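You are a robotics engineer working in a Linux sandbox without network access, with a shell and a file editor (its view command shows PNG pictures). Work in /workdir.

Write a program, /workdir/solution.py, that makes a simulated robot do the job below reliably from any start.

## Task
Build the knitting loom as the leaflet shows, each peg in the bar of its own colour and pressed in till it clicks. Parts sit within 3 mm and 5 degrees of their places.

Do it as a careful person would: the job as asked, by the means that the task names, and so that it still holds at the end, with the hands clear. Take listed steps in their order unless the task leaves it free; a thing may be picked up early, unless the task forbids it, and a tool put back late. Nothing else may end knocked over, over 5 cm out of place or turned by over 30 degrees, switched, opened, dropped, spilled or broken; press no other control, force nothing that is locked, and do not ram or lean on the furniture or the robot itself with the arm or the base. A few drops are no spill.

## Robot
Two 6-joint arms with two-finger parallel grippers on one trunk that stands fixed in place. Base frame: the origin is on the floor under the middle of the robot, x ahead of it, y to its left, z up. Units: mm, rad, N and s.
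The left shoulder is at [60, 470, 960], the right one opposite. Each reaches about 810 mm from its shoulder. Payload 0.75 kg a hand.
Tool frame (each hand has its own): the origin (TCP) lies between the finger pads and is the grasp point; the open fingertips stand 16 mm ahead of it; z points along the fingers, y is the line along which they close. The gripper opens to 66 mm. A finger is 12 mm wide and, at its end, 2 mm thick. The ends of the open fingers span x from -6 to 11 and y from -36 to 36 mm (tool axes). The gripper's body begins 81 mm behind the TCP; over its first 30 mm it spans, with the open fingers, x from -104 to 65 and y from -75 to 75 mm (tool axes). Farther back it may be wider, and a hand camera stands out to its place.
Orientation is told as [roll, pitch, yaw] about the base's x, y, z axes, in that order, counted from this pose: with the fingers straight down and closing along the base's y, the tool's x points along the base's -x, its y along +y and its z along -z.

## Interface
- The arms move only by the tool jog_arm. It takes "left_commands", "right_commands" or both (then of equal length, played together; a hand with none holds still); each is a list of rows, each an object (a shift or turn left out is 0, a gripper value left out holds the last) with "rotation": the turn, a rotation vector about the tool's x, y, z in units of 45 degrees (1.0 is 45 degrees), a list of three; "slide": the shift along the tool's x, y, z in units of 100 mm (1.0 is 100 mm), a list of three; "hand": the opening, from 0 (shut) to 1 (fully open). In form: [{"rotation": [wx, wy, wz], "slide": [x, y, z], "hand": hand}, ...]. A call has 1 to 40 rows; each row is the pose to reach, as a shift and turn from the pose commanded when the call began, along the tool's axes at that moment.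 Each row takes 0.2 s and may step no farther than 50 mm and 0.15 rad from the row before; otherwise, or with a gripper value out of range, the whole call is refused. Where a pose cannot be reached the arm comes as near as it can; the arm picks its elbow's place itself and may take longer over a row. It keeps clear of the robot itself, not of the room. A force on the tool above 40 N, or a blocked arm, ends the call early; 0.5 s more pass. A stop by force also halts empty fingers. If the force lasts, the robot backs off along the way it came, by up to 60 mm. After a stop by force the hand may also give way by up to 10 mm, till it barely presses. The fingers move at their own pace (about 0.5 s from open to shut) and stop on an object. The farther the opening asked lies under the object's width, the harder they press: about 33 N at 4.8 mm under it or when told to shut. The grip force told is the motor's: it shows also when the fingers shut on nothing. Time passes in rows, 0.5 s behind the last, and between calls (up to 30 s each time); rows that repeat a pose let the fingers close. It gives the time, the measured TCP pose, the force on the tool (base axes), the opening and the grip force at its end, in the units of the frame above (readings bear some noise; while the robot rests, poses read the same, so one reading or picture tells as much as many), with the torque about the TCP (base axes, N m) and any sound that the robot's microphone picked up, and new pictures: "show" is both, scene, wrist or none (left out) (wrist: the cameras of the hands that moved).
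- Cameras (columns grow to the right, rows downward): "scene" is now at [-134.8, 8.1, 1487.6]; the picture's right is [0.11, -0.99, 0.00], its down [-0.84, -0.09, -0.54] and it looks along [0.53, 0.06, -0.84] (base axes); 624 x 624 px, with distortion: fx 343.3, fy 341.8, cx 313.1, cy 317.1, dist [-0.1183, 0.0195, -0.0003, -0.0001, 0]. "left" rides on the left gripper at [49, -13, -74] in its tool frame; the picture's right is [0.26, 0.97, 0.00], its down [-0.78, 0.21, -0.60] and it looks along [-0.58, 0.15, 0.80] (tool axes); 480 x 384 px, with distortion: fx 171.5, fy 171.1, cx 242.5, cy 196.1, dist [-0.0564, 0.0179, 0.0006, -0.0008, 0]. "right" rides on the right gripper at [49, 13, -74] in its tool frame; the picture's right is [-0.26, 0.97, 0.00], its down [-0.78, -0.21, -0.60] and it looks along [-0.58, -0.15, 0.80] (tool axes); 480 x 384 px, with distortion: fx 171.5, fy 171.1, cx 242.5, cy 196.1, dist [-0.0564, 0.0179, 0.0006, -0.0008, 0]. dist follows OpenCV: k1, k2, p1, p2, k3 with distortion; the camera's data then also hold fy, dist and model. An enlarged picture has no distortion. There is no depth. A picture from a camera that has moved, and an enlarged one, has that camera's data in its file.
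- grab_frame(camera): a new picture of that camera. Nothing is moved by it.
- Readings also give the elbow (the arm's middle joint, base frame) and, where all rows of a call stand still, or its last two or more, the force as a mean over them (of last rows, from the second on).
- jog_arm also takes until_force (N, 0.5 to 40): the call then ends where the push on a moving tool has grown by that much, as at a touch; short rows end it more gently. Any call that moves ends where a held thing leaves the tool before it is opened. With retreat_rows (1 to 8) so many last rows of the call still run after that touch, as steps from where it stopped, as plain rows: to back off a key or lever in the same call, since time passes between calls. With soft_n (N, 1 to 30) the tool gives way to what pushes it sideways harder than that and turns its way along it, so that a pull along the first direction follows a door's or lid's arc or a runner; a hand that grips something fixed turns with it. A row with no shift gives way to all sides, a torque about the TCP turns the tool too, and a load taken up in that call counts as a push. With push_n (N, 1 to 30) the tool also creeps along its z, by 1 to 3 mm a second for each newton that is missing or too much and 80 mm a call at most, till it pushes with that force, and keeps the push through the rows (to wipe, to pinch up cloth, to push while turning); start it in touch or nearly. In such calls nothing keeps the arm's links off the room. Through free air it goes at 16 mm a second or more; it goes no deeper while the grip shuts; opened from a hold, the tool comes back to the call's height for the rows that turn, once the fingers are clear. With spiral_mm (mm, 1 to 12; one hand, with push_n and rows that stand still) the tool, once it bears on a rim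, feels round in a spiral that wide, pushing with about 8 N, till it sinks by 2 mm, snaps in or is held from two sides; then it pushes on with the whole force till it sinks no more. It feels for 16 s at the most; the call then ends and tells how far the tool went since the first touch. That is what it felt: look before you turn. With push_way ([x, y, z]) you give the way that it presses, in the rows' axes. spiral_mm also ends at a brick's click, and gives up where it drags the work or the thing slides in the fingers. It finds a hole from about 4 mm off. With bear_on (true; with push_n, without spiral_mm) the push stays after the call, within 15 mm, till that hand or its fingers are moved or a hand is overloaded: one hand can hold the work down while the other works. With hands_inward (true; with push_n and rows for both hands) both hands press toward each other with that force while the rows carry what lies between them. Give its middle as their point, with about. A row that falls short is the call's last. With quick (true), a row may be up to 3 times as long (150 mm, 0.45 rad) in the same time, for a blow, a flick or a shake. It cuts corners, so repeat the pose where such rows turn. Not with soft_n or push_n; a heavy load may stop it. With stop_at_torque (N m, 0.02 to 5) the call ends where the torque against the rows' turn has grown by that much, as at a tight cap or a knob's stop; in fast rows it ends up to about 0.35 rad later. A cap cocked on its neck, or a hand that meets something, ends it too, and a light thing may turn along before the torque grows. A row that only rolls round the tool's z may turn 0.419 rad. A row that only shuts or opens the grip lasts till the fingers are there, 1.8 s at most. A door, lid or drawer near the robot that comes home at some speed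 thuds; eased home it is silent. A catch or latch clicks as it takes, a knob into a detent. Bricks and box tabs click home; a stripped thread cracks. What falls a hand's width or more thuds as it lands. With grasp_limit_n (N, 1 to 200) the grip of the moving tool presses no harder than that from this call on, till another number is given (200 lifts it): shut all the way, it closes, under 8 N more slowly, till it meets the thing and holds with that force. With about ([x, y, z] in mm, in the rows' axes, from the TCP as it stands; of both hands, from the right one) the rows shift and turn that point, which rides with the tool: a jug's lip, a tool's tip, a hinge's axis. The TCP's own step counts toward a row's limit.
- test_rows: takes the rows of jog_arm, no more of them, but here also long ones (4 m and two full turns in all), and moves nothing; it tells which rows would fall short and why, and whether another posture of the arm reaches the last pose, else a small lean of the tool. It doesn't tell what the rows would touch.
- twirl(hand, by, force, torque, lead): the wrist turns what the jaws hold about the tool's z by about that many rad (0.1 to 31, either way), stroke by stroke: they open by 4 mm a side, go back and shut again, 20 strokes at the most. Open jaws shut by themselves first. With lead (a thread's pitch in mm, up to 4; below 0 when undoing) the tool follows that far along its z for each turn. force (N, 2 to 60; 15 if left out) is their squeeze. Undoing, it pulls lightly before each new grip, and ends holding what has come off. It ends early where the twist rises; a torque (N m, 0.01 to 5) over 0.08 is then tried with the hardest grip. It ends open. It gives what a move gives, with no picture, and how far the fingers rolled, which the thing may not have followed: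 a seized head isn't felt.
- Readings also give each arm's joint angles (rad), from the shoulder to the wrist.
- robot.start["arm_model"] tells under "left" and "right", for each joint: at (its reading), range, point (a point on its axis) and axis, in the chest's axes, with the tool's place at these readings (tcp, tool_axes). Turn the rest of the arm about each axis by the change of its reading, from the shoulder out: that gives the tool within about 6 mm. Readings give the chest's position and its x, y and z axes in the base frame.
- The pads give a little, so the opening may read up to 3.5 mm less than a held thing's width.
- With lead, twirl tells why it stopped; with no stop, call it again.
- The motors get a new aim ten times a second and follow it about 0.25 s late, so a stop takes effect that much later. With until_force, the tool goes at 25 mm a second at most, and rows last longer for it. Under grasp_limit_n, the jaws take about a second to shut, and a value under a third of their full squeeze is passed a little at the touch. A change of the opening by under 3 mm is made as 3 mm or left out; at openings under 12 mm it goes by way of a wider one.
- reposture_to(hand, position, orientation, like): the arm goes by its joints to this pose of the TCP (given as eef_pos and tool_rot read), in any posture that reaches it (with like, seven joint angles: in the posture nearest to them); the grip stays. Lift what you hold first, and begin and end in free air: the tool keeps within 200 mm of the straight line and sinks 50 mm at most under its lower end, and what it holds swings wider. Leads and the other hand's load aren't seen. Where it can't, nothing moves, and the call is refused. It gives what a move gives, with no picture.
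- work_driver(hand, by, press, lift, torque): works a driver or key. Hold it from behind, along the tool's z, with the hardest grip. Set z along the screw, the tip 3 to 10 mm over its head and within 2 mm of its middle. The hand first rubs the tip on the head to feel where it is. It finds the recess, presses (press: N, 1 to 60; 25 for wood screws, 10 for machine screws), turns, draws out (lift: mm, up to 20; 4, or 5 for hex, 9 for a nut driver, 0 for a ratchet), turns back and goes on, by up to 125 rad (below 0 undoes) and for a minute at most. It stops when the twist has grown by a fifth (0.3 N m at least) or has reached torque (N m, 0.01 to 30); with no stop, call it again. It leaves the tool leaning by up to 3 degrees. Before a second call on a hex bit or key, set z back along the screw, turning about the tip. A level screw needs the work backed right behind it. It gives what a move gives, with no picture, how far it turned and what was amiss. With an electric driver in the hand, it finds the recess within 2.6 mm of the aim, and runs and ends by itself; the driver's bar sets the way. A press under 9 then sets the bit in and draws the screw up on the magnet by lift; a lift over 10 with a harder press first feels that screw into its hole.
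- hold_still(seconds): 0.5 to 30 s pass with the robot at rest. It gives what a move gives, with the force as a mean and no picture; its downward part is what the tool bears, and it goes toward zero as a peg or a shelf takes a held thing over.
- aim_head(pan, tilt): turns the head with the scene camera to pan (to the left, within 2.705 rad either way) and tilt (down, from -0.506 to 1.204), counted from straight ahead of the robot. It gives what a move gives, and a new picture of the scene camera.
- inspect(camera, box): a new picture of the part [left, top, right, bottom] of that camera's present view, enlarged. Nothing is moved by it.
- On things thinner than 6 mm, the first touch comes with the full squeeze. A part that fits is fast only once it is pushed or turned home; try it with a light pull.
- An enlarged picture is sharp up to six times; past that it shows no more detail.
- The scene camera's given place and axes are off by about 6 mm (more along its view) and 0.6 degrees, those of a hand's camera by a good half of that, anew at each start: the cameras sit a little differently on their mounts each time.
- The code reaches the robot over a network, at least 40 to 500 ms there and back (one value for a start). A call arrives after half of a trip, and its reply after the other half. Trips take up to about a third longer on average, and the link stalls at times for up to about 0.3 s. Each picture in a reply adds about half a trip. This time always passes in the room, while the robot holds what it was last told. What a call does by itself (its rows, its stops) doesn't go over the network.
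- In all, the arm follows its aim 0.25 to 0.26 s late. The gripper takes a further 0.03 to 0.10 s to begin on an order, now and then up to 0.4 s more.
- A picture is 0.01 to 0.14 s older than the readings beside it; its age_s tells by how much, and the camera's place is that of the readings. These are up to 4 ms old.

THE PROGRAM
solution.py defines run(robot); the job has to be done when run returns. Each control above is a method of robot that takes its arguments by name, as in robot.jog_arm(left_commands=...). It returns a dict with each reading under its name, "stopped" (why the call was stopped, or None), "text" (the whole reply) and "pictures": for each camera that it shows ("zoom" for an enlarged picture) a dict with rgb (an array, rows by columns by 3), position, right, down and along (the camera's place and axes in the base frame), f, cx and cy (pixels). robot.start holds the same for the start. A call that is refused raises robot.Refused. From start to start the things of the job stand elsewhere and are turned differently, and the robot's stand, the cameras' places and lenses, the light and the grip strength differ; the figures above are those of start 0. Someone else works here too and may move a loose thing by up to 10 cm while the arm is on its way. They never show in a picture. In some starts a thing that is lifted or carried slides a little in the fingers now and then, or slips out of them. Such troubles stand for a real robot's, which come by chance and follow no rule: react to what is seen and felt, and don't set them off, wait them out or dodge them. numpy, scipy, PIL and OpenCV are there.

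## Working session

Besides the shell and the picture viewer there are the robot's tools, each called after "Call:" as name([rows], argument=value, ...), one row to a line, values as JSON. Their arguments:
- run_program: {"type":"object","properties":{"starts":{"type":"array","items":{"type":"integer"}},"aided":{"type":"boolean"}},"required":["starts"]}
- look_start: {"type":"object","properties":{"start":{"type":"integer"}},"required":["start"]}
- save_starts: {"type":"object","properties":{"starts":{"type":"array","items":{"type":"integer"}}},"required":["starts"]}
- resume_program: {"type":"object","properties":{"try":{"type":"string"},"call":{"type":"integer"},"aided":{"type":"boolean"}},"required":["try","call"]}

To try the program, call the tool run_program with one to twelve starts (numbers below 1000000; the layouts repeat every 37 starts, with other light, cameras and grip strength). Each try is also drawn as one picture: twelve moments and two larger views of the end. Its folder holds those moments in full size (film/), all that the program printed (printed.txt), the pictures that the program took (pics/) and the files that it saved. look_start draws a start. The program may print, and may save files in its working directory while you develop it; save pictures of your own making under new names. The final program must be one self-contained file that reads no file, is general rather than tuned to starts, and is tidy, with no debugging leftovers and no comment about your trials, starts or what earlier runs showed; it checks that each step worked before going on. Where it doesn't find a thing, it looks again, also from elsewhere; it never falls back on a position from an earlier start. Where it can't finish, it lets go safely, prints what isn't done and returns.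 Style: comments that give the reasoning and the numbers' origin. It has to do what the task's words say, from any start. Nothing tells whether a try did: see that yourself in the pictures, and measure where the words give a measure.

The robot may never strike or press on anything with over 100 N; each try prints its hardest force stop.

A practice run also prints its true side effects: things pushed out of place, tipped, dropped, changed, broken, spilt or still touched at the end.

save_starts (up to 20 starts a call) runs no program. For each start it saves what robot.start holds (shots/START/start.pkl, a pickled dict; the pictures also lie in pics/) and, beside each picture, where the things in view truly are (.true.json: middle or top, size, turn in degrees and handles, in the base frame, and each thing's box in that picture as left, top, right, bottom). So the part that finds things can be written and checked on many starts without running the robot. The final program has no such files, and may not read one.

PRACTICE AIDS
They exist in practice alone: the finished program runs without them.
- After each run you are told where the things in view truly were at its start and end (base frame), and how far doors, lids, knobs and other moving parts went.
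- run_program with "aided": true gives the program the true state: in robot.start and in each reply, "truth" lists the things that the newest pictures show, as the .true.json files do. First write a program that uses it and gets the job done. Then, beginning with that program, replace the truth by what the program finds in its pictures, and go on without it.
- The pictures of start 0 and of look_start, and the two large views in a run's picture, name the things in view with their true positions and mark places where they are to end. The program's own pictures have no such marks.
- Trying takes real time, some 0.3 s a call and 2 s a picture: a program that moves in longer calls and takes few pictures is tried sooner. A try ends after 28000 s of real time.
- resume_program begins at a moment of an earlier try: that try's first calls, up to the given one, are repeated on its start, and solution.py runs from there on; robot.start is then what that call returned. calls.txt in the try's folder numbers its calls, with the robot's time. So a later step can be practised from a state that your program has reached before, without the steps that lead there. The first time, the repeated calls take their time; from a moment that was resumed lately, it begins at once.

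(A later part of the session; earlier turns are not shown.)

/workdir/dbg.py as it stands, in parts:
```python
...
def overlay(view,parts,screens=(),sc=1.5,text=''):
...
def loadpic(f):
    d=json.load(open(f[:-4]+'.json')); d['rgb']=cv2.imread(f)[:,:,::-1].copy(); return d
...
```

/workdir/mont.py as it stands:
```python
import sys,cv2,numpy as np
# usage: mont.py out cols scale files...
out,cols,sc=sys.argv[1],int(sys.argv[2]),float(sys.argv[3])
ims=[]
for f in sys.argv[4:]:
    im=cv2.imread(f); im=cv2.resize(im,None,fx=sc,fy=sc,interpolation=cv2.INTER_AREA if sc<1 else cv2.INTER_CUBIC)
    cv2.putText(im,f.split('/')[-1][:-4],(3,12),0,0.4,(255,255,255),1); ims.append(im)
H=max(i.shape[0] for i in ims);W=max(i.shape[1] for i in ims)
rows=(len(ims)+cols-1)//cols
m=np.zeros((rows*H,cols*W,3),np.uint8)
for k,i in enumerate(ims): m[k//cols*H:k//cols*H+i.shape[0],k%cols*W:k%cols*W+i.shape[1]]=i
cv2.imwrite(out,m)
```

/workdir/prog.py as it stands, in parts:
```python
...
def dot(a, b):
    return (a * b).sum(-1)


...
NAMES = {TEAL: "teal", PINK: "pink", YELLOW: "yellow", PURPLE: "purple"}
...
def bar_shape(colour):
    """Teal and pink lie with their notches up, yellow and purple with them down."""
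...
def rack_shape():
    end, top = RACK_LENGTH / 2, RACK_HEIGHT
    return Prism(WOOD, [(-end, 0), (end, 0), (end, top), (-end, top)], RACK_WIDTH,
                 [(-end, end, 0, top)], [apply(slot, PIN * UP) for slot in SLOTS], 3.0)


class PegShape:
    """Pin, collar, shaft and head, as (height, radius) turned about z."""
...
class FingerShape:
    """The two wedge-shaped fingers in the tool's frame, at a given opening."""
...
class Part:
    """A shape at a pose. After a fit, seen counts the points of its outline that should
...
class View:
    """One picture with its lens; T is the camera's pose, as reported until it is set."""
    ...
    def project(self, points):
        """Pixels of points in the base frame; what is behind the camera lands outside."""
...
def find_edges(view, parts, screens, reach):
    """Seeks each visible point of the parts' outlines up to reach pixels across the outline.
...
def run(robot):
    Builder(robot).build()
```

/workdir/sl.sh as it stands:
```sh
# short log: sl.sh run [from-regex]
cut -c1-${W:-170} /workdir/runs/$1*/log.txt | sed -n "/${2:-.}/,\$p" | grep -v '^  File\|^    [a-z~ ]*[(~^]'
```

```bash
cd /workdir && sh sl.sh 024_start0 'pick_peg' | head -130
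```

```text
pick_peg c139 t245 (1, 4, 45.0, 45.0)
      choose_peg left [489.79 -37.35] yaw -1.23 off -0.36 tilt 0.55 
 v050 c142 l wide w OK [12.   9.4  0.3  0.1 -0.2  0.4] tealpegp 110:0.63 racka 133:0.70  
 v051 c144 l close z OK [12.1  9.3  0.1  0.1 -0.1  0.4] tealpegp 109:0.60  
      miss 0.48 h26.2 a0.1 F[ 1. -2.  3.] w20.9 lag[ 0.3  1.7 -6.4] 
 v052 c146 l close z OK [12.   9.3 -0.   0.2 -0.1  0.4] tealpegp 103:0.68  
 v053 c149 l close z OK [12.   9.3  0.   0.2 -0.1  0.4] tealpegp 95:0.78  grip [21.2  0.3 34.4] [-29.  -0. -49.]
set_peg c149 t263 left (1, 4, 45.0, 45.0)
 v054 c152 l wide w OK [10.4  9.9  1.2  0.   0.   0.3] purplebb 240:0.97 tealpegp 99:0.98  grip [21.3  0.  34.9] [-29.   0. -49.]
 v055 c154 l close z OK [10.3  9.9  1.3 -0.1  0.2  0.2] purplebb 234:0.98 tealpegp 89:0.82  grip [21.4  0.2 34.6] [-29.  -0. -49.]
      miss 0.45 h31.6 a0.2 F[-0. -2.  4.] w8.6 lag[-0.9  3.2 -7.1] 
 v056 c156 l close z OK [10.2  9.9  1.  -0.2  0.4  0.2] purplebb 195:0.98 tealpegp 61:0.86  grip [21.5  0.2 34.3] [-29.  -0. -49.]
      miss 0.69 h17.2 a0.5 F[ 1. -1.  3.] w8.6 lag[-1.   2.9 -6.8] 
 v057 c158 l close z OK [10.3  9.9  1.2 -0.2  0.4  0.2] purplebb 192:0.98 tealpegp 66:0.83  grip [21.5  0.2 34.3] [-29.  -0. -49.]
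      miss 0.60 h17.8 a0.1 F[-0. -1.  3.] w8.6 lag[-1.2  2.9 -6.6] 
 v058 c160 l close z OK [ 9.6 10.   0.7 -0.2  0.5  0.3] purplebb 115:0.95  grip [21.4  0.2 34.3] [-29.  -0. -50.]
      miss 1.04 h7.5 a0.7 F[-1.  1.  6.] w8.6 lag[-1.2  2.9 -6.6] 
   TEXT 161 jog_arm heard: snap
   KEYS {'heard': 'snap'}
      press 16 snap F[ 0.2 -1.  20.6] (3.4s)
 v059 c164 l close z OK [ 9.8  9.7  0.8 -0.1  0.4  0.3] tealpegp 66:0.93 purplebb 65:0.95  
pick_peg c165 t294 (2, 4, 45.0, -45.0)
      choose_peg left [418.14 -39.94] yaw -0.96 off 0.00 tilt 0.55 
 v060 c168 l wide w OK [11.3  9.   0.7  0.1 -0.1  0.5] pinkpegp 125:0.95 racka 154:0.90  
 v061 c170 l close z OK [11.2  8.9  0.4  0.1 -0.1  0.5] pinkpegp 121:0.96  
      miss 0.76 h24.2 a0.1 F[-1.  0.  3.] w20.6 lag[-0.   1.5 -6.1] 
 v062 c172 l close z OK [11.3  8.8  0.1  0.1 -0.1  0.5] pinkpegp 120:0.91  
 v063 c175 l close z OK [11.3  8.8  0.2  0.1 -0.1  0.5] pinkpegp 105:0.98  grip [23.  -0.2 36.3] [-29.   0. -49.]
set_peg c175 t310 left (2, 4, 45.0, -45.0)
 v064 c178 l wide w OK [10.6  9.8  1.   0.  -0.2  0.4] purplebb 133:0.95 pinkpegp 110:0.95  grip [23.  -0.3 36.7] [-29.   0. -49.]
 v065 c180 l close z OK [10.5  9.8  0.9 -0.  -0.   0.4] purplebb 101:0.93 pinkpegp 98:0.95  grip [23.  -0.1 36.5] [-29.   0. -49.]
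      miss 0.41 h30.4 a0.3 F[-1.  1.  4.] w9.1 lag[ 0.3  2.8 -6.7] 
 v066 c182 l close z OK [10.4  9.8  0.5 -0.  -0.   0.4] purplebb 92:0.94 pinkpegp 75:0.95  grip [23.1 -0.1 36.3] [-29.   0. -49.]
      miss 0.99 h18.5 a0.4 F[ 1. -2.  3.] w9.1 lag[-0.3  3.  -7.1] 
 v067 c184 l close z OK [10.6  9.8  0.8 -0.1 -0.   0.4] purplebb 90:0.90 pinkpegp 75:0.95  grip [23.  -0.1 36.5] [-29.   0. -49.]
      miss 0.88 h17.7 a0.5 F[ 0. -2.  3.] w9.1 lag[-0.5  3.  -6.8] 
 v068 c186 l close z OK [10.5  9.9  0.7 -0.1 -0.1  0.4] purplebb 89:0.96 pinkpegp 81:0.97  grip [22.9 -0.1 36.5] [-29.   0. -49.]
      miss 0.49 h17.9 a0.2 F[ 1. -3.  4.] w9.1 lag[-0.6  3.3 -6.8] 
 v069 c188 l close z OK [10.1  9.8  1.  -0.   0.2  0.4] purplebb 87:0.77  grip [22.9 -0.1 36.4] [-29.   0. -49.]
      miss 0.41 h9.9 a0.4 F[-3.  3.  8.] w9.1 lag[-0.6  3.3 -6.8] 
   TEXT 189 jog_arm heard: snap
      press 16 snap F[-2.2  5.1 18.8] (5.0s)
 v070 c192 l close z OK [ 9.7  9.7  0.7 -0.2 -0.1  0.4] pinkpegp 87:0.98 purplebb 70:0.95  
pick_peg c193 t346 (1, 3, -45.0, 45.0)
      choose_peg right [456.02 -76.62] yaw 0.69 off -0.09 tilt 0.45 
 v071 c197 r wide w OK [10.6  9.7  0.7 -0.3 -0.1  0.6] tealpegp 80:0.60 racka 155:0.81  
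 v072 c199 r close z OK [10.7  9.6 -0.2 -0.1 -0.1  0.6] tealpegp 96:0.83  
      miss 0.32 h24.7 a0.3 F[1. 2. 3.] w20.6 lag[-1.  -2.7 -7.6] 
 v073 c201 r close z OK [10.8  9.6 -0.1 -0.1 -0.1  0.6] tealpegp 94:0.64  
 v074 c204 r close z OK [10.8  9.6 -0.1 -0.1 -0.1  0.6] tealpegp 89:0.86  grip [19.7  0.2 36.8] [-24.   0. -52.]
set_peg c204 t368 right (1, 3, -45.0, 45.0)
 v075 c207 r wide w OK [10.2  9.9  0.3 -0.2 -0.1  0.8] yellowbb 272:0.80 tealpegp 62:0.68  grip [19.9 -0.  36.5] [-24.   0. -52.]
 v076 c209 r close z OK [10.1  9.9  0.4 -0.3  0.   0.8] yellowbb 177:0.94 tealpegp 37:0.74  grip [19.8  0.2 36.6] [-24.   0. -52.]
      miss 1.02 h31.4 a0.5 F[1. 2. 3.] w8.6 lag[-0.6 -2.1 -7.5] 
 v077 c211 r close z NO [10.1  9.9  0.4 -0.3  0.   0.8] yellowbb 157:0.89 tealpegp 19:0.74  grip [19.8  0.2 36.6] [-24.   0. -52.]
 v078 c212 r wide w OK [ 9.8  9.9  0.1 -0.3 -0.1  0.8] yellowbb 230:0.88 tealpegp 23:0.79 ODD tealbarb 84:0.49 grip [20.2  0.1 36.5] [-24.   0. -52.]
 v079 c213 r close z OK [ 9.7  9.8  0.3 -0.4 -0.1  0.8] yellowbb 156:0.87 tealpegp 21:0.53  grip [20.   0.2 36.6] [-24.   0. -52.]
      miss 0.21 h17.3 a0.6 F[2. 2. 3.] w8.6 lag[-0.9 -2.3 -7.3] 
 v080 c215 r close z OK [ 9.1  9.4  0.2 -0.6 -0.2  0.8] yellowbb 152:0.68  grip [19.8  0.2 36.5] [-24.   0. -52.]
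      miss 0.32 h10.2 a0.6 F[-1. -1.  7.] w8.6 lag[-0.9 -2.3 -7.3] 
   TEXT 216 jog_arm heard: snap
      press 16 snap F[ 1.   2.3 20.2] (4.3s)
 v081 c219 r close z OK [ 9.2  9.7  0.3 -0.7 -0.2  0.8] tealpegp 34:0.73 yellowbb 124:0.68  
pick_peg c220 t397 (2, 3, -45.0, -45.0)
      choose_peg right [526.09 -75.4 ] yaw 0.70 off 0.00 tilt 0.45 
 v082 c223 r wide w OK [10.6 10.   0.1 -0.1 -0.2  0.7] pinkpegp 115:0.73 racka 116:0.95  
 v083 c225 r close z OK [10.7  9.9 -0.2 -0.1 -0.1  0.7] pinkpegp 118:0.83  
      miss 0.68 h25.3 a0.2 F[2. 2. 3.] w20.6 lag[-0.6 -2.3 -7. ] 
 v084 c227 r close z NO [10.7  9.9 -0.2 -0.1 -0.1  0.7] pinkpegp 121:0.46  
 v085 c228 r wide w OK [10.3 10.1  0.1 -0.1 -0.2  0.7] pinkpegp 130:0.65  
 v086 c229 r close z NO [10.3 10.1  0.1 -0.1 -0.2  0.7] pinkpegp 121:0.42  
 v087 c232 r close z OK [10.3 10.1  0.1 -0.1 -0.2  0.7] pinkpegp 92:0.98  grip [19.8  0.3 37.8] [-24.  -0. -52.]
set_peg c232 t415 right (2, 3, -45.0, -45.0)
 v088 c235 r wide w OK [10.3  9.5  0.8  0.1  0.   0.7] yellowbb 242:0.90 pinkpegp 43:0.62  grip [20.7  0.1 37. ] [-26.   1. -51.]
 v089 c237 r close z OK [10.3  9.7  0.2 -0.1  0.1  0.7] yellowbb 220:0.83 pinkpegp 34:0.65 ODD racka 61:0.40 grip [20.5  0.3 37.1] [-26.   0. -51.]
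      miss 1.44 h31.0 a0.7 F[-0.  1.  3.] w8.6 lag[-0.9 -2.  -7.4] 
 v090 c239 r close z NO [10.3  9.7  0.2 -0.1  0.1  0.7] yellowbb 206:0.76 pinkpegp 19:0.71  grip [20.5  0.3 37.1] [-26.   0. -51.]
 v091 c240 r wide w OK [10.1  9.6  0.3 -0.  -0.   0.7] yellowbb 226:0.91 pinkpegp 22:0.69  grip [20.8  0.2 37.1] [-26.   0. -51.]
 v092 c241 r close z OK [10.2  9.6  0.2 -0.1  0.1  0.7] yellowbb 207:0.82 pinkpegp 20:0.65  grip [20.4  0.3 37.1] [-26.  -0. -51.]
      miss 0.49 h17.1 a0.2 F[-0.  0.  4.] w8.6 lag[-1.  -1.9 -6.9] 
 v093 c243 r close z OK [10.3  9.3  0.1  0.1  0.1  0.8] yellowbb 203:0.77 ODD racka 69:0.48 grip [19.8  0.4 37.1] [-25.  -0. -52.]
      miss 0.20 h10.5 a1.3 F[-1. -2.  8.] w8.6 lag[-1.  -1.9 -6.9] 
   TEXT 244 jog_arm heard: snap
      press 16 snap F[-0.1  0.8 22. ] (4.7s)
 v094 c247 r close z NO [10.3  9.3  0.1  0.1  0.1  0.8] pinkpegp 24:0.37 yellowbb 190:0.87  
 v095 c248 r wide w OK [10.1 10.1  0.2 -0.  -0.1  0.8] pinkpegp 38:0.73 yellowbb 202:0.88  
 v096 c249 r close z OK [10.2 10.1  0.2 -0.1 -0.1  0.8] pinkpegp 23:0.56 yellowbb 185:0.86  
pick_peg c250 t444 (1, 1, 15.0, 45.0)
      choose_peg right [560.91 -74.65] yaw 0.67 off 0.00 tilt 0.55 
 v097 c253 r wide w OK [10.5 10.9  0.1 -0.1 -0.   0.7] tealpegp 104:0.82 racka 101:0.89  
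 v098 c255 r close z OK [10.5 11.  -0.1 -0.1 -0.1  0.7] tealpegp 99:0.86  
      miss 0.44 h24.6 a0.1 F[1. 2. 3.] w20.6 lag[-0.4 -3.3 -8.1] 
 v099 c257 r close z OK [10.6 11.  -0.4 -0.1 -0.2  0.7] tealpegp 99:0.73  
 v100 c260 r close z OK [10.6 11.  -0.3 -0.1 -0.2  0.7] tealpegp 87:0.98  grip [20.7  0.2 34.5] [-29.   0. -49.]
set_peg c260 t461 right (1, 1, 15.0, 45.0)
 v101 c263 r wide w OK [ 9.9 10.4  0.6 -0.1  0.1  0.7] tealbarb 144:0.76 tealpegp 59:0.94  grip [21.  -0.1 34.6] [-30.   1. -49.]
 v102 c265 r close z OK [ 9.7 10.3  0.4 -0.2 -0.1  0.6] tealbarb 108:0.80 tealpegp 32:0.87  grip [20.6  0.3 34.9] [-29.  -0. -49.]
      miss 0.34 h31.4 a0.9 F[-0.  0.  3.] w8.6 lag[-0.6 -1.2 -6.6] 
 v103 c267 r close z OK [ 9.6 10.3  0.1 -0.2 -0.3  0.6] tealbarb 102:0.79 tealpegp 20:0.84  grip [20.6  0.4 35. ] [-29.  -0. -49.]
      miss 0.81 h18.7 a0.3 F[0. 2. 3.] w8.6 lag[-0.8 -1.7 -7.1] 
 v104 c269 r close z NO [ 9.6 10.3  0.1 -0.2 -0.3  0.6] tealbarb 97:0.78 tealpegp 17:0.80  grip [20.6  0.4 35. ] [-29.  -0. -49.]
 v105 c270 r wide w OK [ 9.5 11.  -0.4 -0.3 -0.4  0.7] tealbarb 108:0.81 tealpegp 20:0.81  grip [20.9  0.5 34.9] [-29.  -1. -49.]
 v106 c271 r close z NO [ 9.5 11.  -0.4 -0.3 -0.4  0.7] tealbarb 97:0.76 tealpegp 18:0.80  grip [20.9  0.5 34.9] [-29.  -1. -49.]
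      miss 0.75 h15.9 a0.4 F[-2. -2.  3.] w8.6 lag[-0.6 -1.5 -6.4] 
 v107 c273 r close z OK [ 9.6 10.8  0.3 -0.2 -0.4  0.7] tealbarb 107:0.77 tealpegp 20:0.84  grip [20.6  0.5 35. ] [-29.  -1. -49.]
      miss 0.85 h19.9 a0.7 F[1. 3. 4.] w8.6 lag[-0.8 -1.7 -6.9] 
 v108 c275 r close z NO [ 9.6 10.8  0.3 -0.2 -0.4  0.7] tealbarb 93:0.83 tealpegp 18:0.64  grip [20.6  0.5 35. ] [-29.  -1. -49.]
 v109 c276 r wide w NO [ 9.6 10.8  0.3 -0.2 -0.4  0.7] tealbarb 111:0.81 tealpegp 19:0.81  grip [20.6  0.5 35. ] [-29.  -1. -49.]
 v110 c276 r FIRST w NO [ 9.6 10.8  0.3 -0.2 -0.4  0.7] tealbarb 109:0.80 tealpegp 19:0.78  grip [20.6  0.5 35. ] [-29.  -1. -49.]
      seek_held 81:0.18 [20.57  0.47 34.96] x[-39.36 -34.26  23.67] z[-29.08  -0.7  -49.37] w8.6 
 v111 c276 r wide w NO [ 9.6 10.8  0.3 -0.2 -0.4  0.7] tealbarb 111:0.81 tealpegp 19:0.81  grip [20.6  0.5 35. ] [-29.  -1. -49.]
Traceback (most recent call last):
<run_path>.Trouble: cannot make out the teal peg

END calls 276 clock 489.2 real 445
```

```bash
cd /workdir && sh sl.sh 024_start4 | tail -42;  sh sl.sh 024_start17 | tail -32
```

```text
 v033 c91 l close w OK [-13.8   5.    0.5   0.8   0.7   1. ] tealbarb 143:0.97 purplebb 205:0.95  grip [-5.8  0.3 20.6] [-17.  -2. -55.]
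      miss 0.82 h21.9 a0.2 F[ 3. -2.  3.] w19.1 lag[-2.7  1.4 -4.8] 
 v034 c93 l close w OK [-13.8   5.    0.3   0.8   0.8   1. ] tealbarb 146:0.96 purplebb 204:0.95  grip [-5.8  0.4 20.6] [-17.  -2. -55.]
      miss 0.71 h22.3 a0.2 F[ 2. -2.  3.] w19.1 lag[-2.6  1.  -5. ] 
 v035 c95 l close w OK [-13.8   4.9   0.4   0.8   0.8   1. ] tealbarb 115:0.98 purplebb 198:0.94  grip [-5.8  0.3 20.5] [-17.  -2. -55.]
      miss 1.25 h10.5 a0.3 F[-1.  1.  2.] w19.1 lag[-2.6  1.  -5. ] 
 v036 c98 l close w OK [-13.7   4.9   0.3   0.8   0.7   1. ] tealbarb 147:0.91 purplebb 201:0.97  grip [-5.8  0.3 20.6] [-17.  -2. -55.]
      miss 0.98 h21.3 a0.7 F[-1.  0.  3.] w19.1 lag[-2.6  1.  -4.7] 
 v037 c100 l close w OK [-13.7   4.9   0.3   0.8   0.8   1. ] tealbarb 144:0.97 purplebb 202:0.97  grip [-5.8  0.3 20.6] [-17.  -2. -55.]
      miss 1.17 h20.9 a0.3 F[ 1. -0.  2.] w19.1 lag[-2.2  0.5 -4.1] 
 v038 c102 l close w OK [-13.7   4.9   0.4   0.8   0.8   1. ] tealbarb 145:0.96 purplebb 205:0.97  grip [-5.8  0.3 20.6] [-17.  -2. -55.]
      miss 0.73 h20.6 a0.1 F[ 1. -1.  3.] w19.1 lag[-2.   0.3 -3.3] 
 v039 c104 l close w OK [-13.7   4.8   0.4   0.8   0.8   1. ] tealbarb 153:0.98 purplebb 199:0.98  grip [-5.8  0.3 20.5] [-17.  -1. -55.]
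      miss 2.21 h11.8 a0.8 F[-11.   4.   3.] w19.1 lag[-2.   0.3 -3.3] 
 v040 c107 l close w OK [-13.7   4.9   0.5   0.8   0.8   1. ] tealbarb 127:0.98 purplebb 203:0.96  grip [-5.8  0.3 20.6] [-17.  -1. -55.]
      miss 0.69 h23.1 a0.1 F[ 2. -1.  1.] w19.1 lag[-2.4  0.4 -3.9] 
 v041 c109 l close w OK [-13.6   4.9   0.3   0.8   0.9   1. ] tealbarb 127:0.92 purplebb 203:0.99  grip [-5.8  0.3 20.5] [-17.  -1. -55.]
      miss 0.74 h12.1 a0.1 F[ 2. -1.  3.] w19.1 lag[-2.4  0.4 -3.9] 
 v042 c111 l close w OK [-13.7   4.8   0.5   0.8   0.9   1. ] tealbarb 148:0.87 purplebb 184:0.95  grip [-5.9  0.3 20.7] [-17.  -1. -55.]
      miss 0.20 h0.1 a0.2 F[-9.  5.  8.] w19.1 lag[-2.4  0.4 -3.9] 
 v043 c114 l wide w OK [-13.5   4.6   0.5   0.7   0.8   1. ] tealbarb 180:0.98 purplebb 296:0.98  
pick_peg c114 t183 (1, 3, -45.0, 45.0)
      choose_peg left [409.62  11.55] yaw -1.10 off -0.18 tilt 0.45 
 v044 c117 l wide w NO [-13.5   4.6   0.5   0.7   0.8   1. ] tealpegp 79:0.45 racka 123:0.94  
 v045 c117 l FIRST w NO [-13.5   4.6   0.5   0.7   0.8   1. ] tealpegp 79:0.45 racka 123:0.94  
      seek rack True 458.1 40.8 10.6 138:0.08 (1.4s)
 v046 c117 l wide w NO [-13.5   4.6   0.5   0.7   0.8   1. ] tealpegp 79:0.46 racka 123:0.94  
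Traceback (most recent call last):
<run_path>.Trouble: cannot make out the teal peg

END calls 117 clock 189.3 real 158
 v160 c383 r close z OK [-7.7  2.8  2.2  1.8 -0.   0.6] purplepp 91:0.79 ODD racka 87:0.04 grip [21.7  0.  34.7] [-30.   0. -49.]
set_peg c383 t537 right (4, 4, 45.0, 15.0)
 v161 c386 r wide w OK [-7.2  1.2  5.6  2.4 -0.2  0.7] purplebb 113:0.94 purplepp 94:0.95  grip [21.4 -0.2 36.1] [-30.   0. -49.]
 v162 c388 r close z OK [-7.1  1.5  5.3  2.2 -0.1  0.6] purplebb 107:0.81 purplepp 64:0.80  grip [21.8 -0.2 35.1] [-30.   0. -49.]
      miss 0.34 h30.7 a1.2 F[-0.  1.  3.] w8.6 lag[-0.5 -1.8 -7.9] 
 v163 c390 r close z OK [-7.2  1.5  5.   2.2 -0.2  0.7] purplebb 95:0.86 purplepp 36:0.78  grip [21.9 -0.2 34.9] [-31.   1. -48.]
      miss 0.96 h17.0 a0.5 F[-1.  0.  2.] w8.6 lag[-1.1 -1.7 -7.4] 
 v164 c392 r close z OK [-7.2  1.5  5.3  2.1 -0.2  0.6] purplebb 98:0.80 purplepp 42:0.85  grip [22.  -0.3 34.8] [-31.   1. -48.]
      miss 0.71 h18.8 a0.6 F[1. 2. 3.] w8.6 lag[-1.3 -1.8 -7.7] 
 v165 c394 r close z OK [-7.3  1.2  5.5  1.8  0.1  0.6] purplebb 80:0.69  grip [21.9 -0.2 34.8] [-31.   1. -48.]
      miss 0.37 h9.1 a0.3 F[-4. -5.  7.] w8.6 lag[-1.3 -1.8 -7.7] 
   TEXT 395 jog_arm heard: snap
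      press 16 snap F[-3.4 -6.4 17.8] (7.2s)
 v166 c398 r close z NO [-7.3  1.2  5.5  1.8  0.1  0.6] purplepp 35:0.22 purplebb 64:0.89  
 v167 c399 r wide w NO [-7.3  1.2  5.5  1.8  0.1  0.6] purplepp 20:0.04 purplebb 70:0.92  
 v168 c399 r FIRST w NO [-7.3  1.2  5.5  1.8  0.1  0.6] purplepp 19:0.04 purplebb 70:0.92  
      seek teal bar False 362.4 111.2 -7.0 25:0.03 (2.2s)
 v169 c399 r wide w NO [-7.3  1.2  5.5  1.8  0.1  0.6] purplepp 20:0.04 purplebb 70:0.92  
Traceback (most recent call last):
<run_path>.Trouble: cannot make out the purple peg

END calls 399 clock 560.6 real 577
```

```bash
cd /workdir/runs && python3 ../mont.py /workdir/m.png 3 0.9 024_start0/v0{51,53,77,79,84}.jpg 024_start0/v104.jpg 024_start4/v044.jpg 024_start17/v16{0,6}.jpg
```

```text
(no output)
```

View /workdir/m.png

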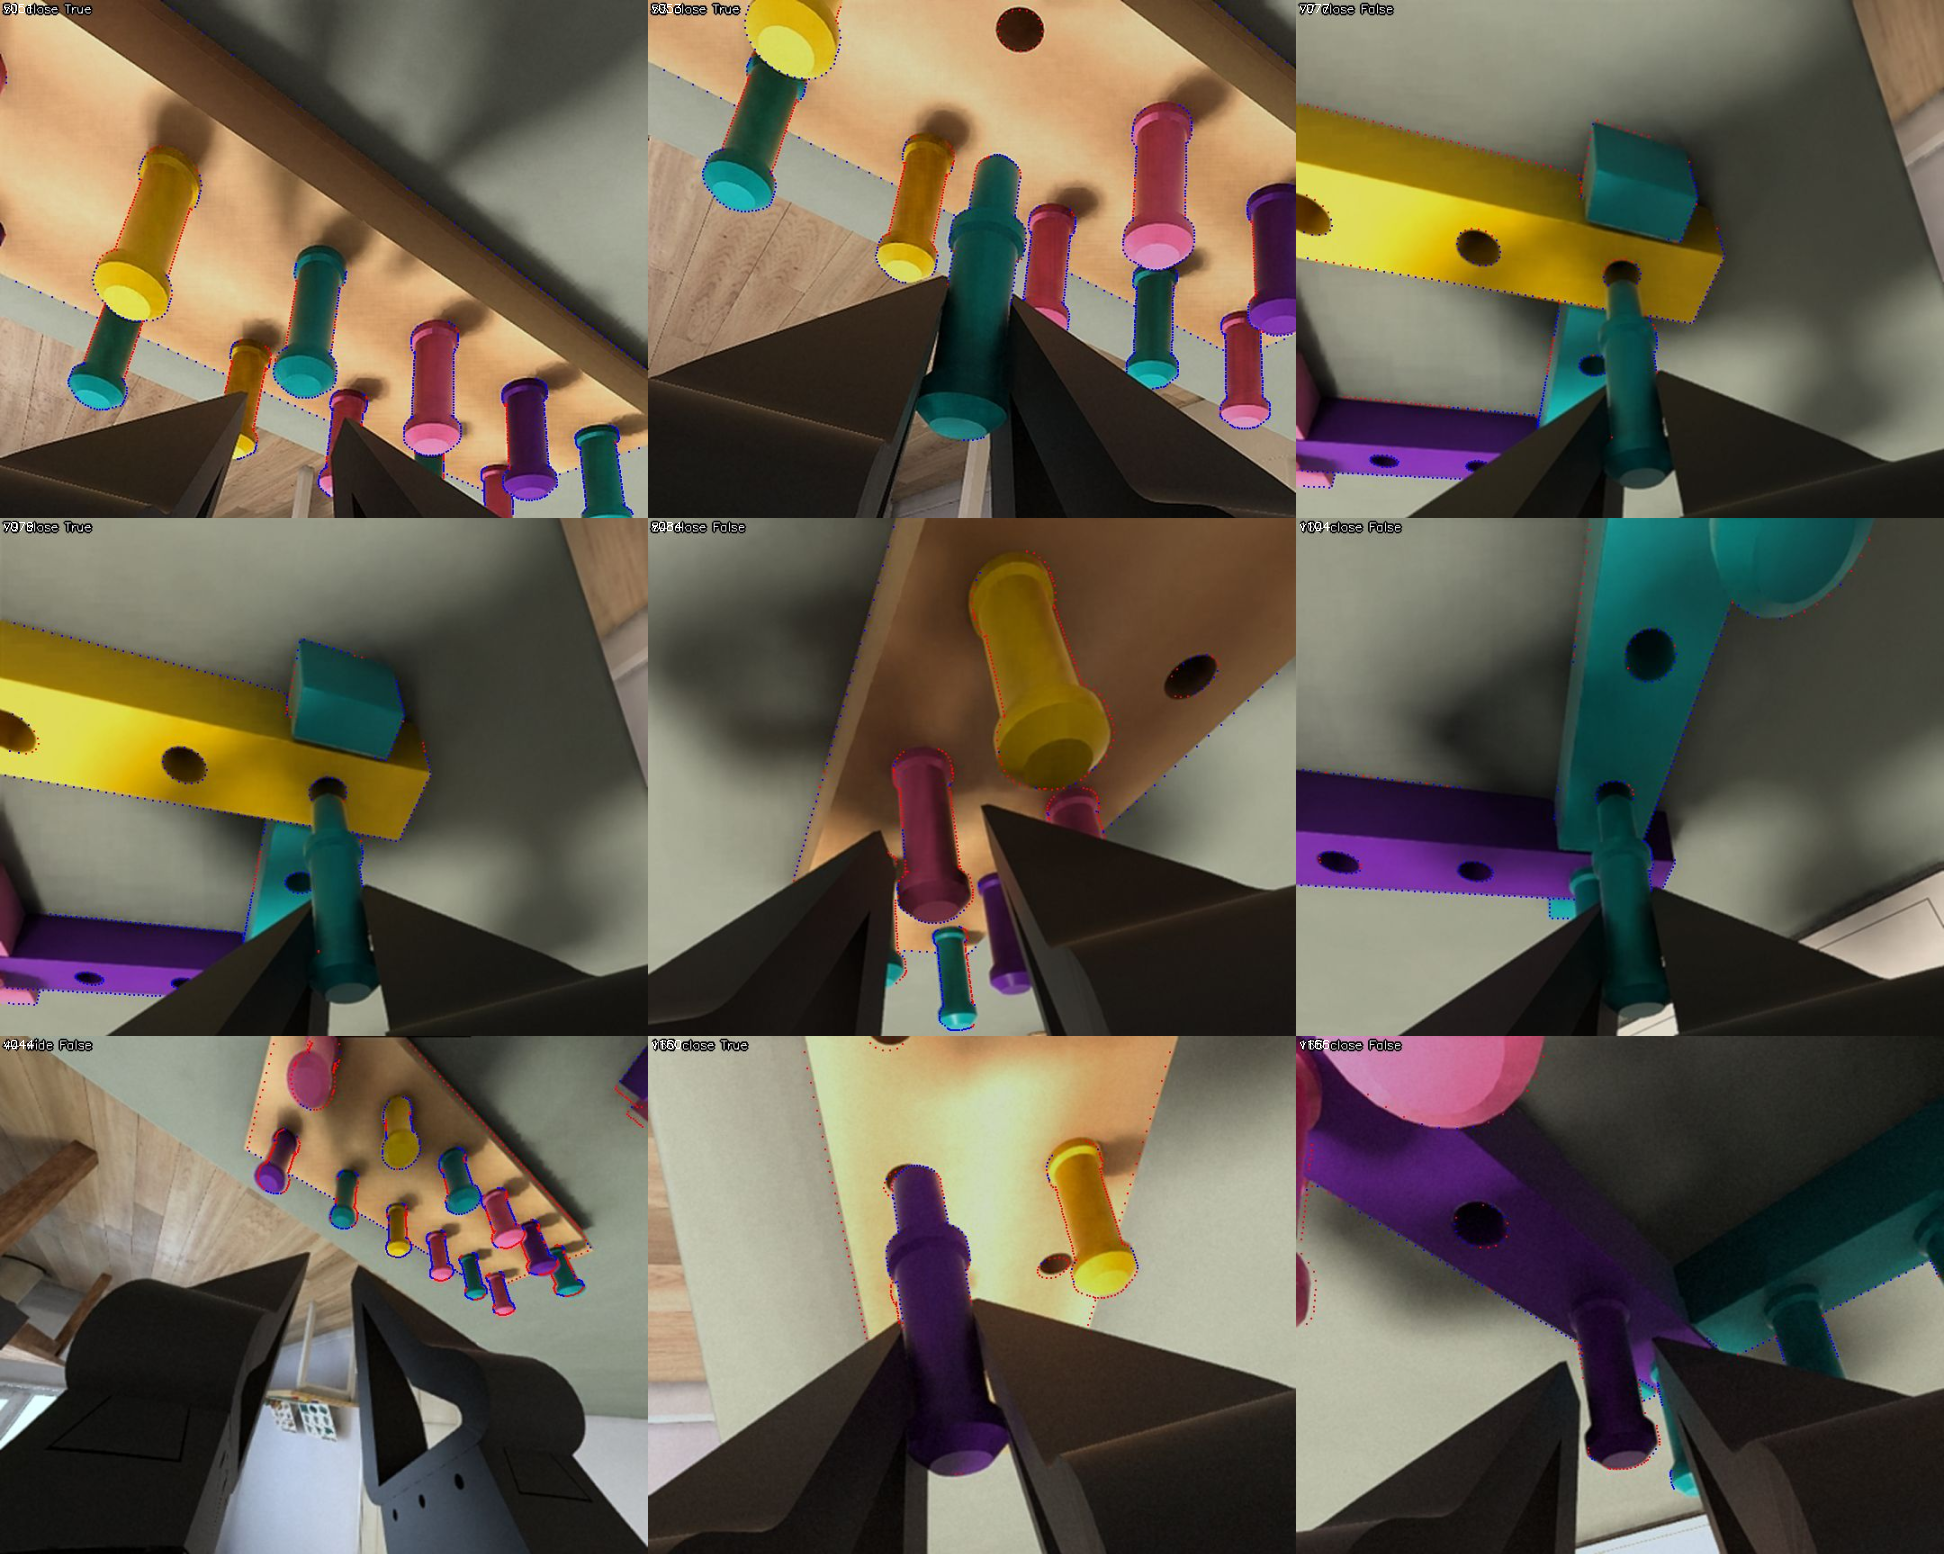

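```bash
cd /workdir/runs && ls 024_start0/pics | tr '\n' ' ' | cut -c1-1500; echo; sed -n 140,150p 024_start0/calls.txt; ls 024_start0/pics/*.png | wc -l; grep -c 'grab_frame\|inspect\|aim_head' 024_start0/calls.txt
```

```text
000_left.json 000_left.png 000_right.json 000_right.png 000_scene.json 000_scene.png 002_left.json 002_left.png 005_right.json 005_right.png 006_scene.json 006_scene.png 007_zoom.json 007_zoom.png 011_left.json 011_left.png 014_left.json 014_left.png 016_left.json 016_left.png 020_left.json 020_left.png 024_left.json 024_left.png 027_left.json 027_left.png 029_left.json 029_left.png 033_left.json 033_left.png 037_left.json 037_left.png 040_left.json 040_left.png 042_left.json 042_left.png 046_left.json 046_left.png 050_left.json 050_left.png 053_left.json 053_left.png 055_left.json 055_left.png 059_left.json 059_left.png 063_left.json 063_left.png 066_left.json 066_left.png 068_left.json 068_left.png 072_left.json 072_left.png 076_left.json 076_left.png 079_left.json 079_left.png 081_left.json 081_left.png 083_left.json 083_left.png 087_left.json 087_left.png 090_left.json 090_left.png 093_left.json 093_left.png 097_left.json 097_left.png 099_left.json 099_left.png 102_left.json 102_left.png 105_left.json 105_left.png 109_left.json 109_left.png 111_left.json 111_left.png 114_left.json 114_left.png 116_left.json 116_left.png 118_left.json 118_left.png 122_left.json 122_left.png 125_left.json 125_left.png 128_left.json 128_left.png 130_left.json 130_left.png 133_left.json 133_left.png 137_left.json 137_left.png 139_left.json 139_left.png 141_left.json 141_left.png 145_left.json 145_left.png 148_left.json 148_left.png 151_left.json 151_left.png 153_left.json 153_left.png 156_lef

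140 248.4 s jog_arm
141 251.0 s jog_arm
142 251.4 s grab_frame
143 254.6 s jog_arm
144 254.9 s inspect
145 257.9 s jog_arm
146 258.2 s inspect
147 260.3 s jog_arm
148 262.8 s jog_arm
149 263.1 s inspect
150 266.0 s jog_arm
121
118
```

```bash
cd /workdir && cat > replay.py <<'E'
import sys,pickle,glob
exec(open('/workdir/prog.py').read()); exec(open('/workdir/dbg.py').read())
SH={c:bar_shape(c) for c in NAMES}; RK=rack_shape(); PG=PegShape()
def load(run):
    d=glob.glob('/workdir/runs/'+run+'*')[0] if not run.startswith('/') else run; S=[]; f=open(d+'/states.pkl','rb')
    while True:
        try: S.append(pickle.load(f))
        except EOFError: break
    calls=[int(l.split()[0]) for l in open(d+'/calls.txt') if l.split()[0].isdigit() and l.split()[3] in('grab_frame','inspect','aim_head')]
    pics=[p for p in sorted(glob.glob(d+'/pics/*.png'),key=lambda p:int(os.path.basename(p).split('_')[0])) if '/000_' not in p]
    m=dict(zip(calls[-len(pics):],pics))
    for s in S: s['pic']=m.get(s['call'])
    return S
def after(s):
    v=View(loadpic(s['pic']),s['gain']); v.T=s['T']; parts=[]
    for n,c,T,fo,held in s['parts']:
        p=Part(PG if 'peg' in n else SH[c] if 'bar' in n else RK,T); p.colour=c; p.focus,p.isheld=fo,held; parts.append(p)
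    return v,parts,[Part(FingerShape(s['opening']),s['pose'])] if s['opening'] else []
E
cat > /tmp/r1.py <<'E'
exec(open('/workdir/replay.py').read())
rows=[]
for run in('024_start0','024_start17'):
  for i,s in enumerate(load(run)):
    if 'zoom' not in s['pic'] or not s['opening']: continue
    v,parts,scr=after(s)
    idx,local,pixel,normal,found=find_edges(v,parts,scr,5)
    T=np.array([p.T for p in parts])[idx]; P=np.einsum('nij,nj->ni',T[:,:3,:3],local)+T[:,:3,3]
    mm=dot(pixel-v.project(P),normal)*np.linalg.norm(P-v.T[:3,3],axis=1)/v.focal[0]
    for k,p in enumerate(parts):
        if p.shape is PG and p.focus:
            m=idx==k
            rows.append(np.c_[local[m,2],np.hypot(*local[m,:2].T),mm[m],found[m],normal[m,0],np.full((m.sum(),2),(p.colour,p.isheld))])
r=np.vstack(rows)
for held in(0,1):
  for lo,hi in((0,.01),(.01,1.7),(1.7,13.9),(13.9,14.1),(14.1,16.7),(16.7,18),(18,25),(25,32),(32,40.1),(40.1,42.3),(42.3,45.1),(45.1,48)):
    m=(r[:,0]>=lo)&(r[:,0]<hi)&(r[:,6]==held)
    if m.sum(): 
        f=m&(r[:,3]>0); print(held,lo,hi,m.sum(),'found %.2f'%r[m,3].mean(),' '.join('%s %.2f/%.2f'%(NAMES[c][:4],np.median(r[f&(r[:,5]==c),2]),np.std(r[f&(r[:,5]==c),2])) for c in NAMES if (f&(r[:,5]==c)).sum()>3))
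E
python3 /tmp/r1.py
```

```text
0 13.9 14.1 200 found 0.47 teal 0.02/0.20 pink 0.08/0.25
0 14.1 16.7 554 found 0.84 teal 0.03/0.23 pink 0.05/0.23 purp -0.02/0.26
0 18 25 678 found 0.66 teal -0.02/0.18 pink 0.01/0.25 purp -0.12/0.22
0 25 32 832 found 0.56 teal -0.01/0.19 pink 0.02/0.17
0 32 40.1 696 found 0.55 teal 0.01/0.24 pink 0.04/0.17
0 40.1 42.3 360 found 0.74 teal 0.03/0.21 pink 0.01/0.15 purp -0.24/0.24
0 42.3 45.1 728 found 0.92 teal -0.02/0.17 pink -0.04/0.12 purp 0.02/0.22
0 45.1 48 1021 found 0.87 teal 0.04/0.26 pink 0.02/0.17 purp 0.39/0.26
1 0 0.01 147 found 0.93 teal 0.01/0.03 pink 0.01/0.04 purp -0.04/0.11
1 0.01 1.7 447 found 0.84 teal -0.02/0.10 pink -0.01/0.07 purp -0.03/0.16
1 1.7 13.9 870 found 0.95 teal 0.03/0.11 pink 0.03/0.11 purp 0.06/0.29
1 13.9 14.1 504 found 0.98 teal 0.02/0.09 pink 0.01/0.14 purp 0.01/0.05
1 14.1 16.7 771 found 0.99 teal 0.02/0.10 pink 0.00/0.08 purp 0.03/0.17
1 16.7 18 5 found 1.00 
1 18 25 879 found 0.99 teal 0.03/0.10 pink -0.00/0.14 purp 0.03/0.10
1 25 32 181 found 1.00 teal 0.14/0.14 pink 0.04/0.12 purp 0.25/0.21
1 32 40.1 3 found 0.00 
1 40.1 42.3 2 found 0.00 
1 45.1 48 160 found 0.74 teal 0.00/0.04 pink 0.00/0.07
```

```bash
cd /workdir && cat >> replay.py <<'E'
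PAL=np.array([(128,128,128),(160,160,0),(200,120,255),(0,230,230),(200,0,130),(60,110,170),(0,0,0),(255,255,255)],np.uint8)
def lab(v,sc=1.5): return cv2.resize(PAL[v.labels],None,fx=sc,fy=sc,interpolation=cv2.INTER_NEAREST)
E
cat > /tmp/r2.py <<'E'
exec(open('/workdir/replay.py').read())
ims=[]
for a in sys.argv[1:]:
    run,n=a.split(':'); s=load(run)[int(n)-1]; v,parts,scr=after(s)
    ims.append(np.hstack([overlay(v,parts,scr),lab(v)])); print(a,s['gain'])
cv2.imwrite('/workdir/m.png',np.vstack(ims))
E
python3 /tmp/r2.py 024_start0:51 024_start0:86 024_start17:166
```

```text
024_start0:51 [0.89 0.9  0.92]
024_start0:86 [0.88 0.86 0.87]
024_start17:166 [0.8  0.86 0.9 ]
```

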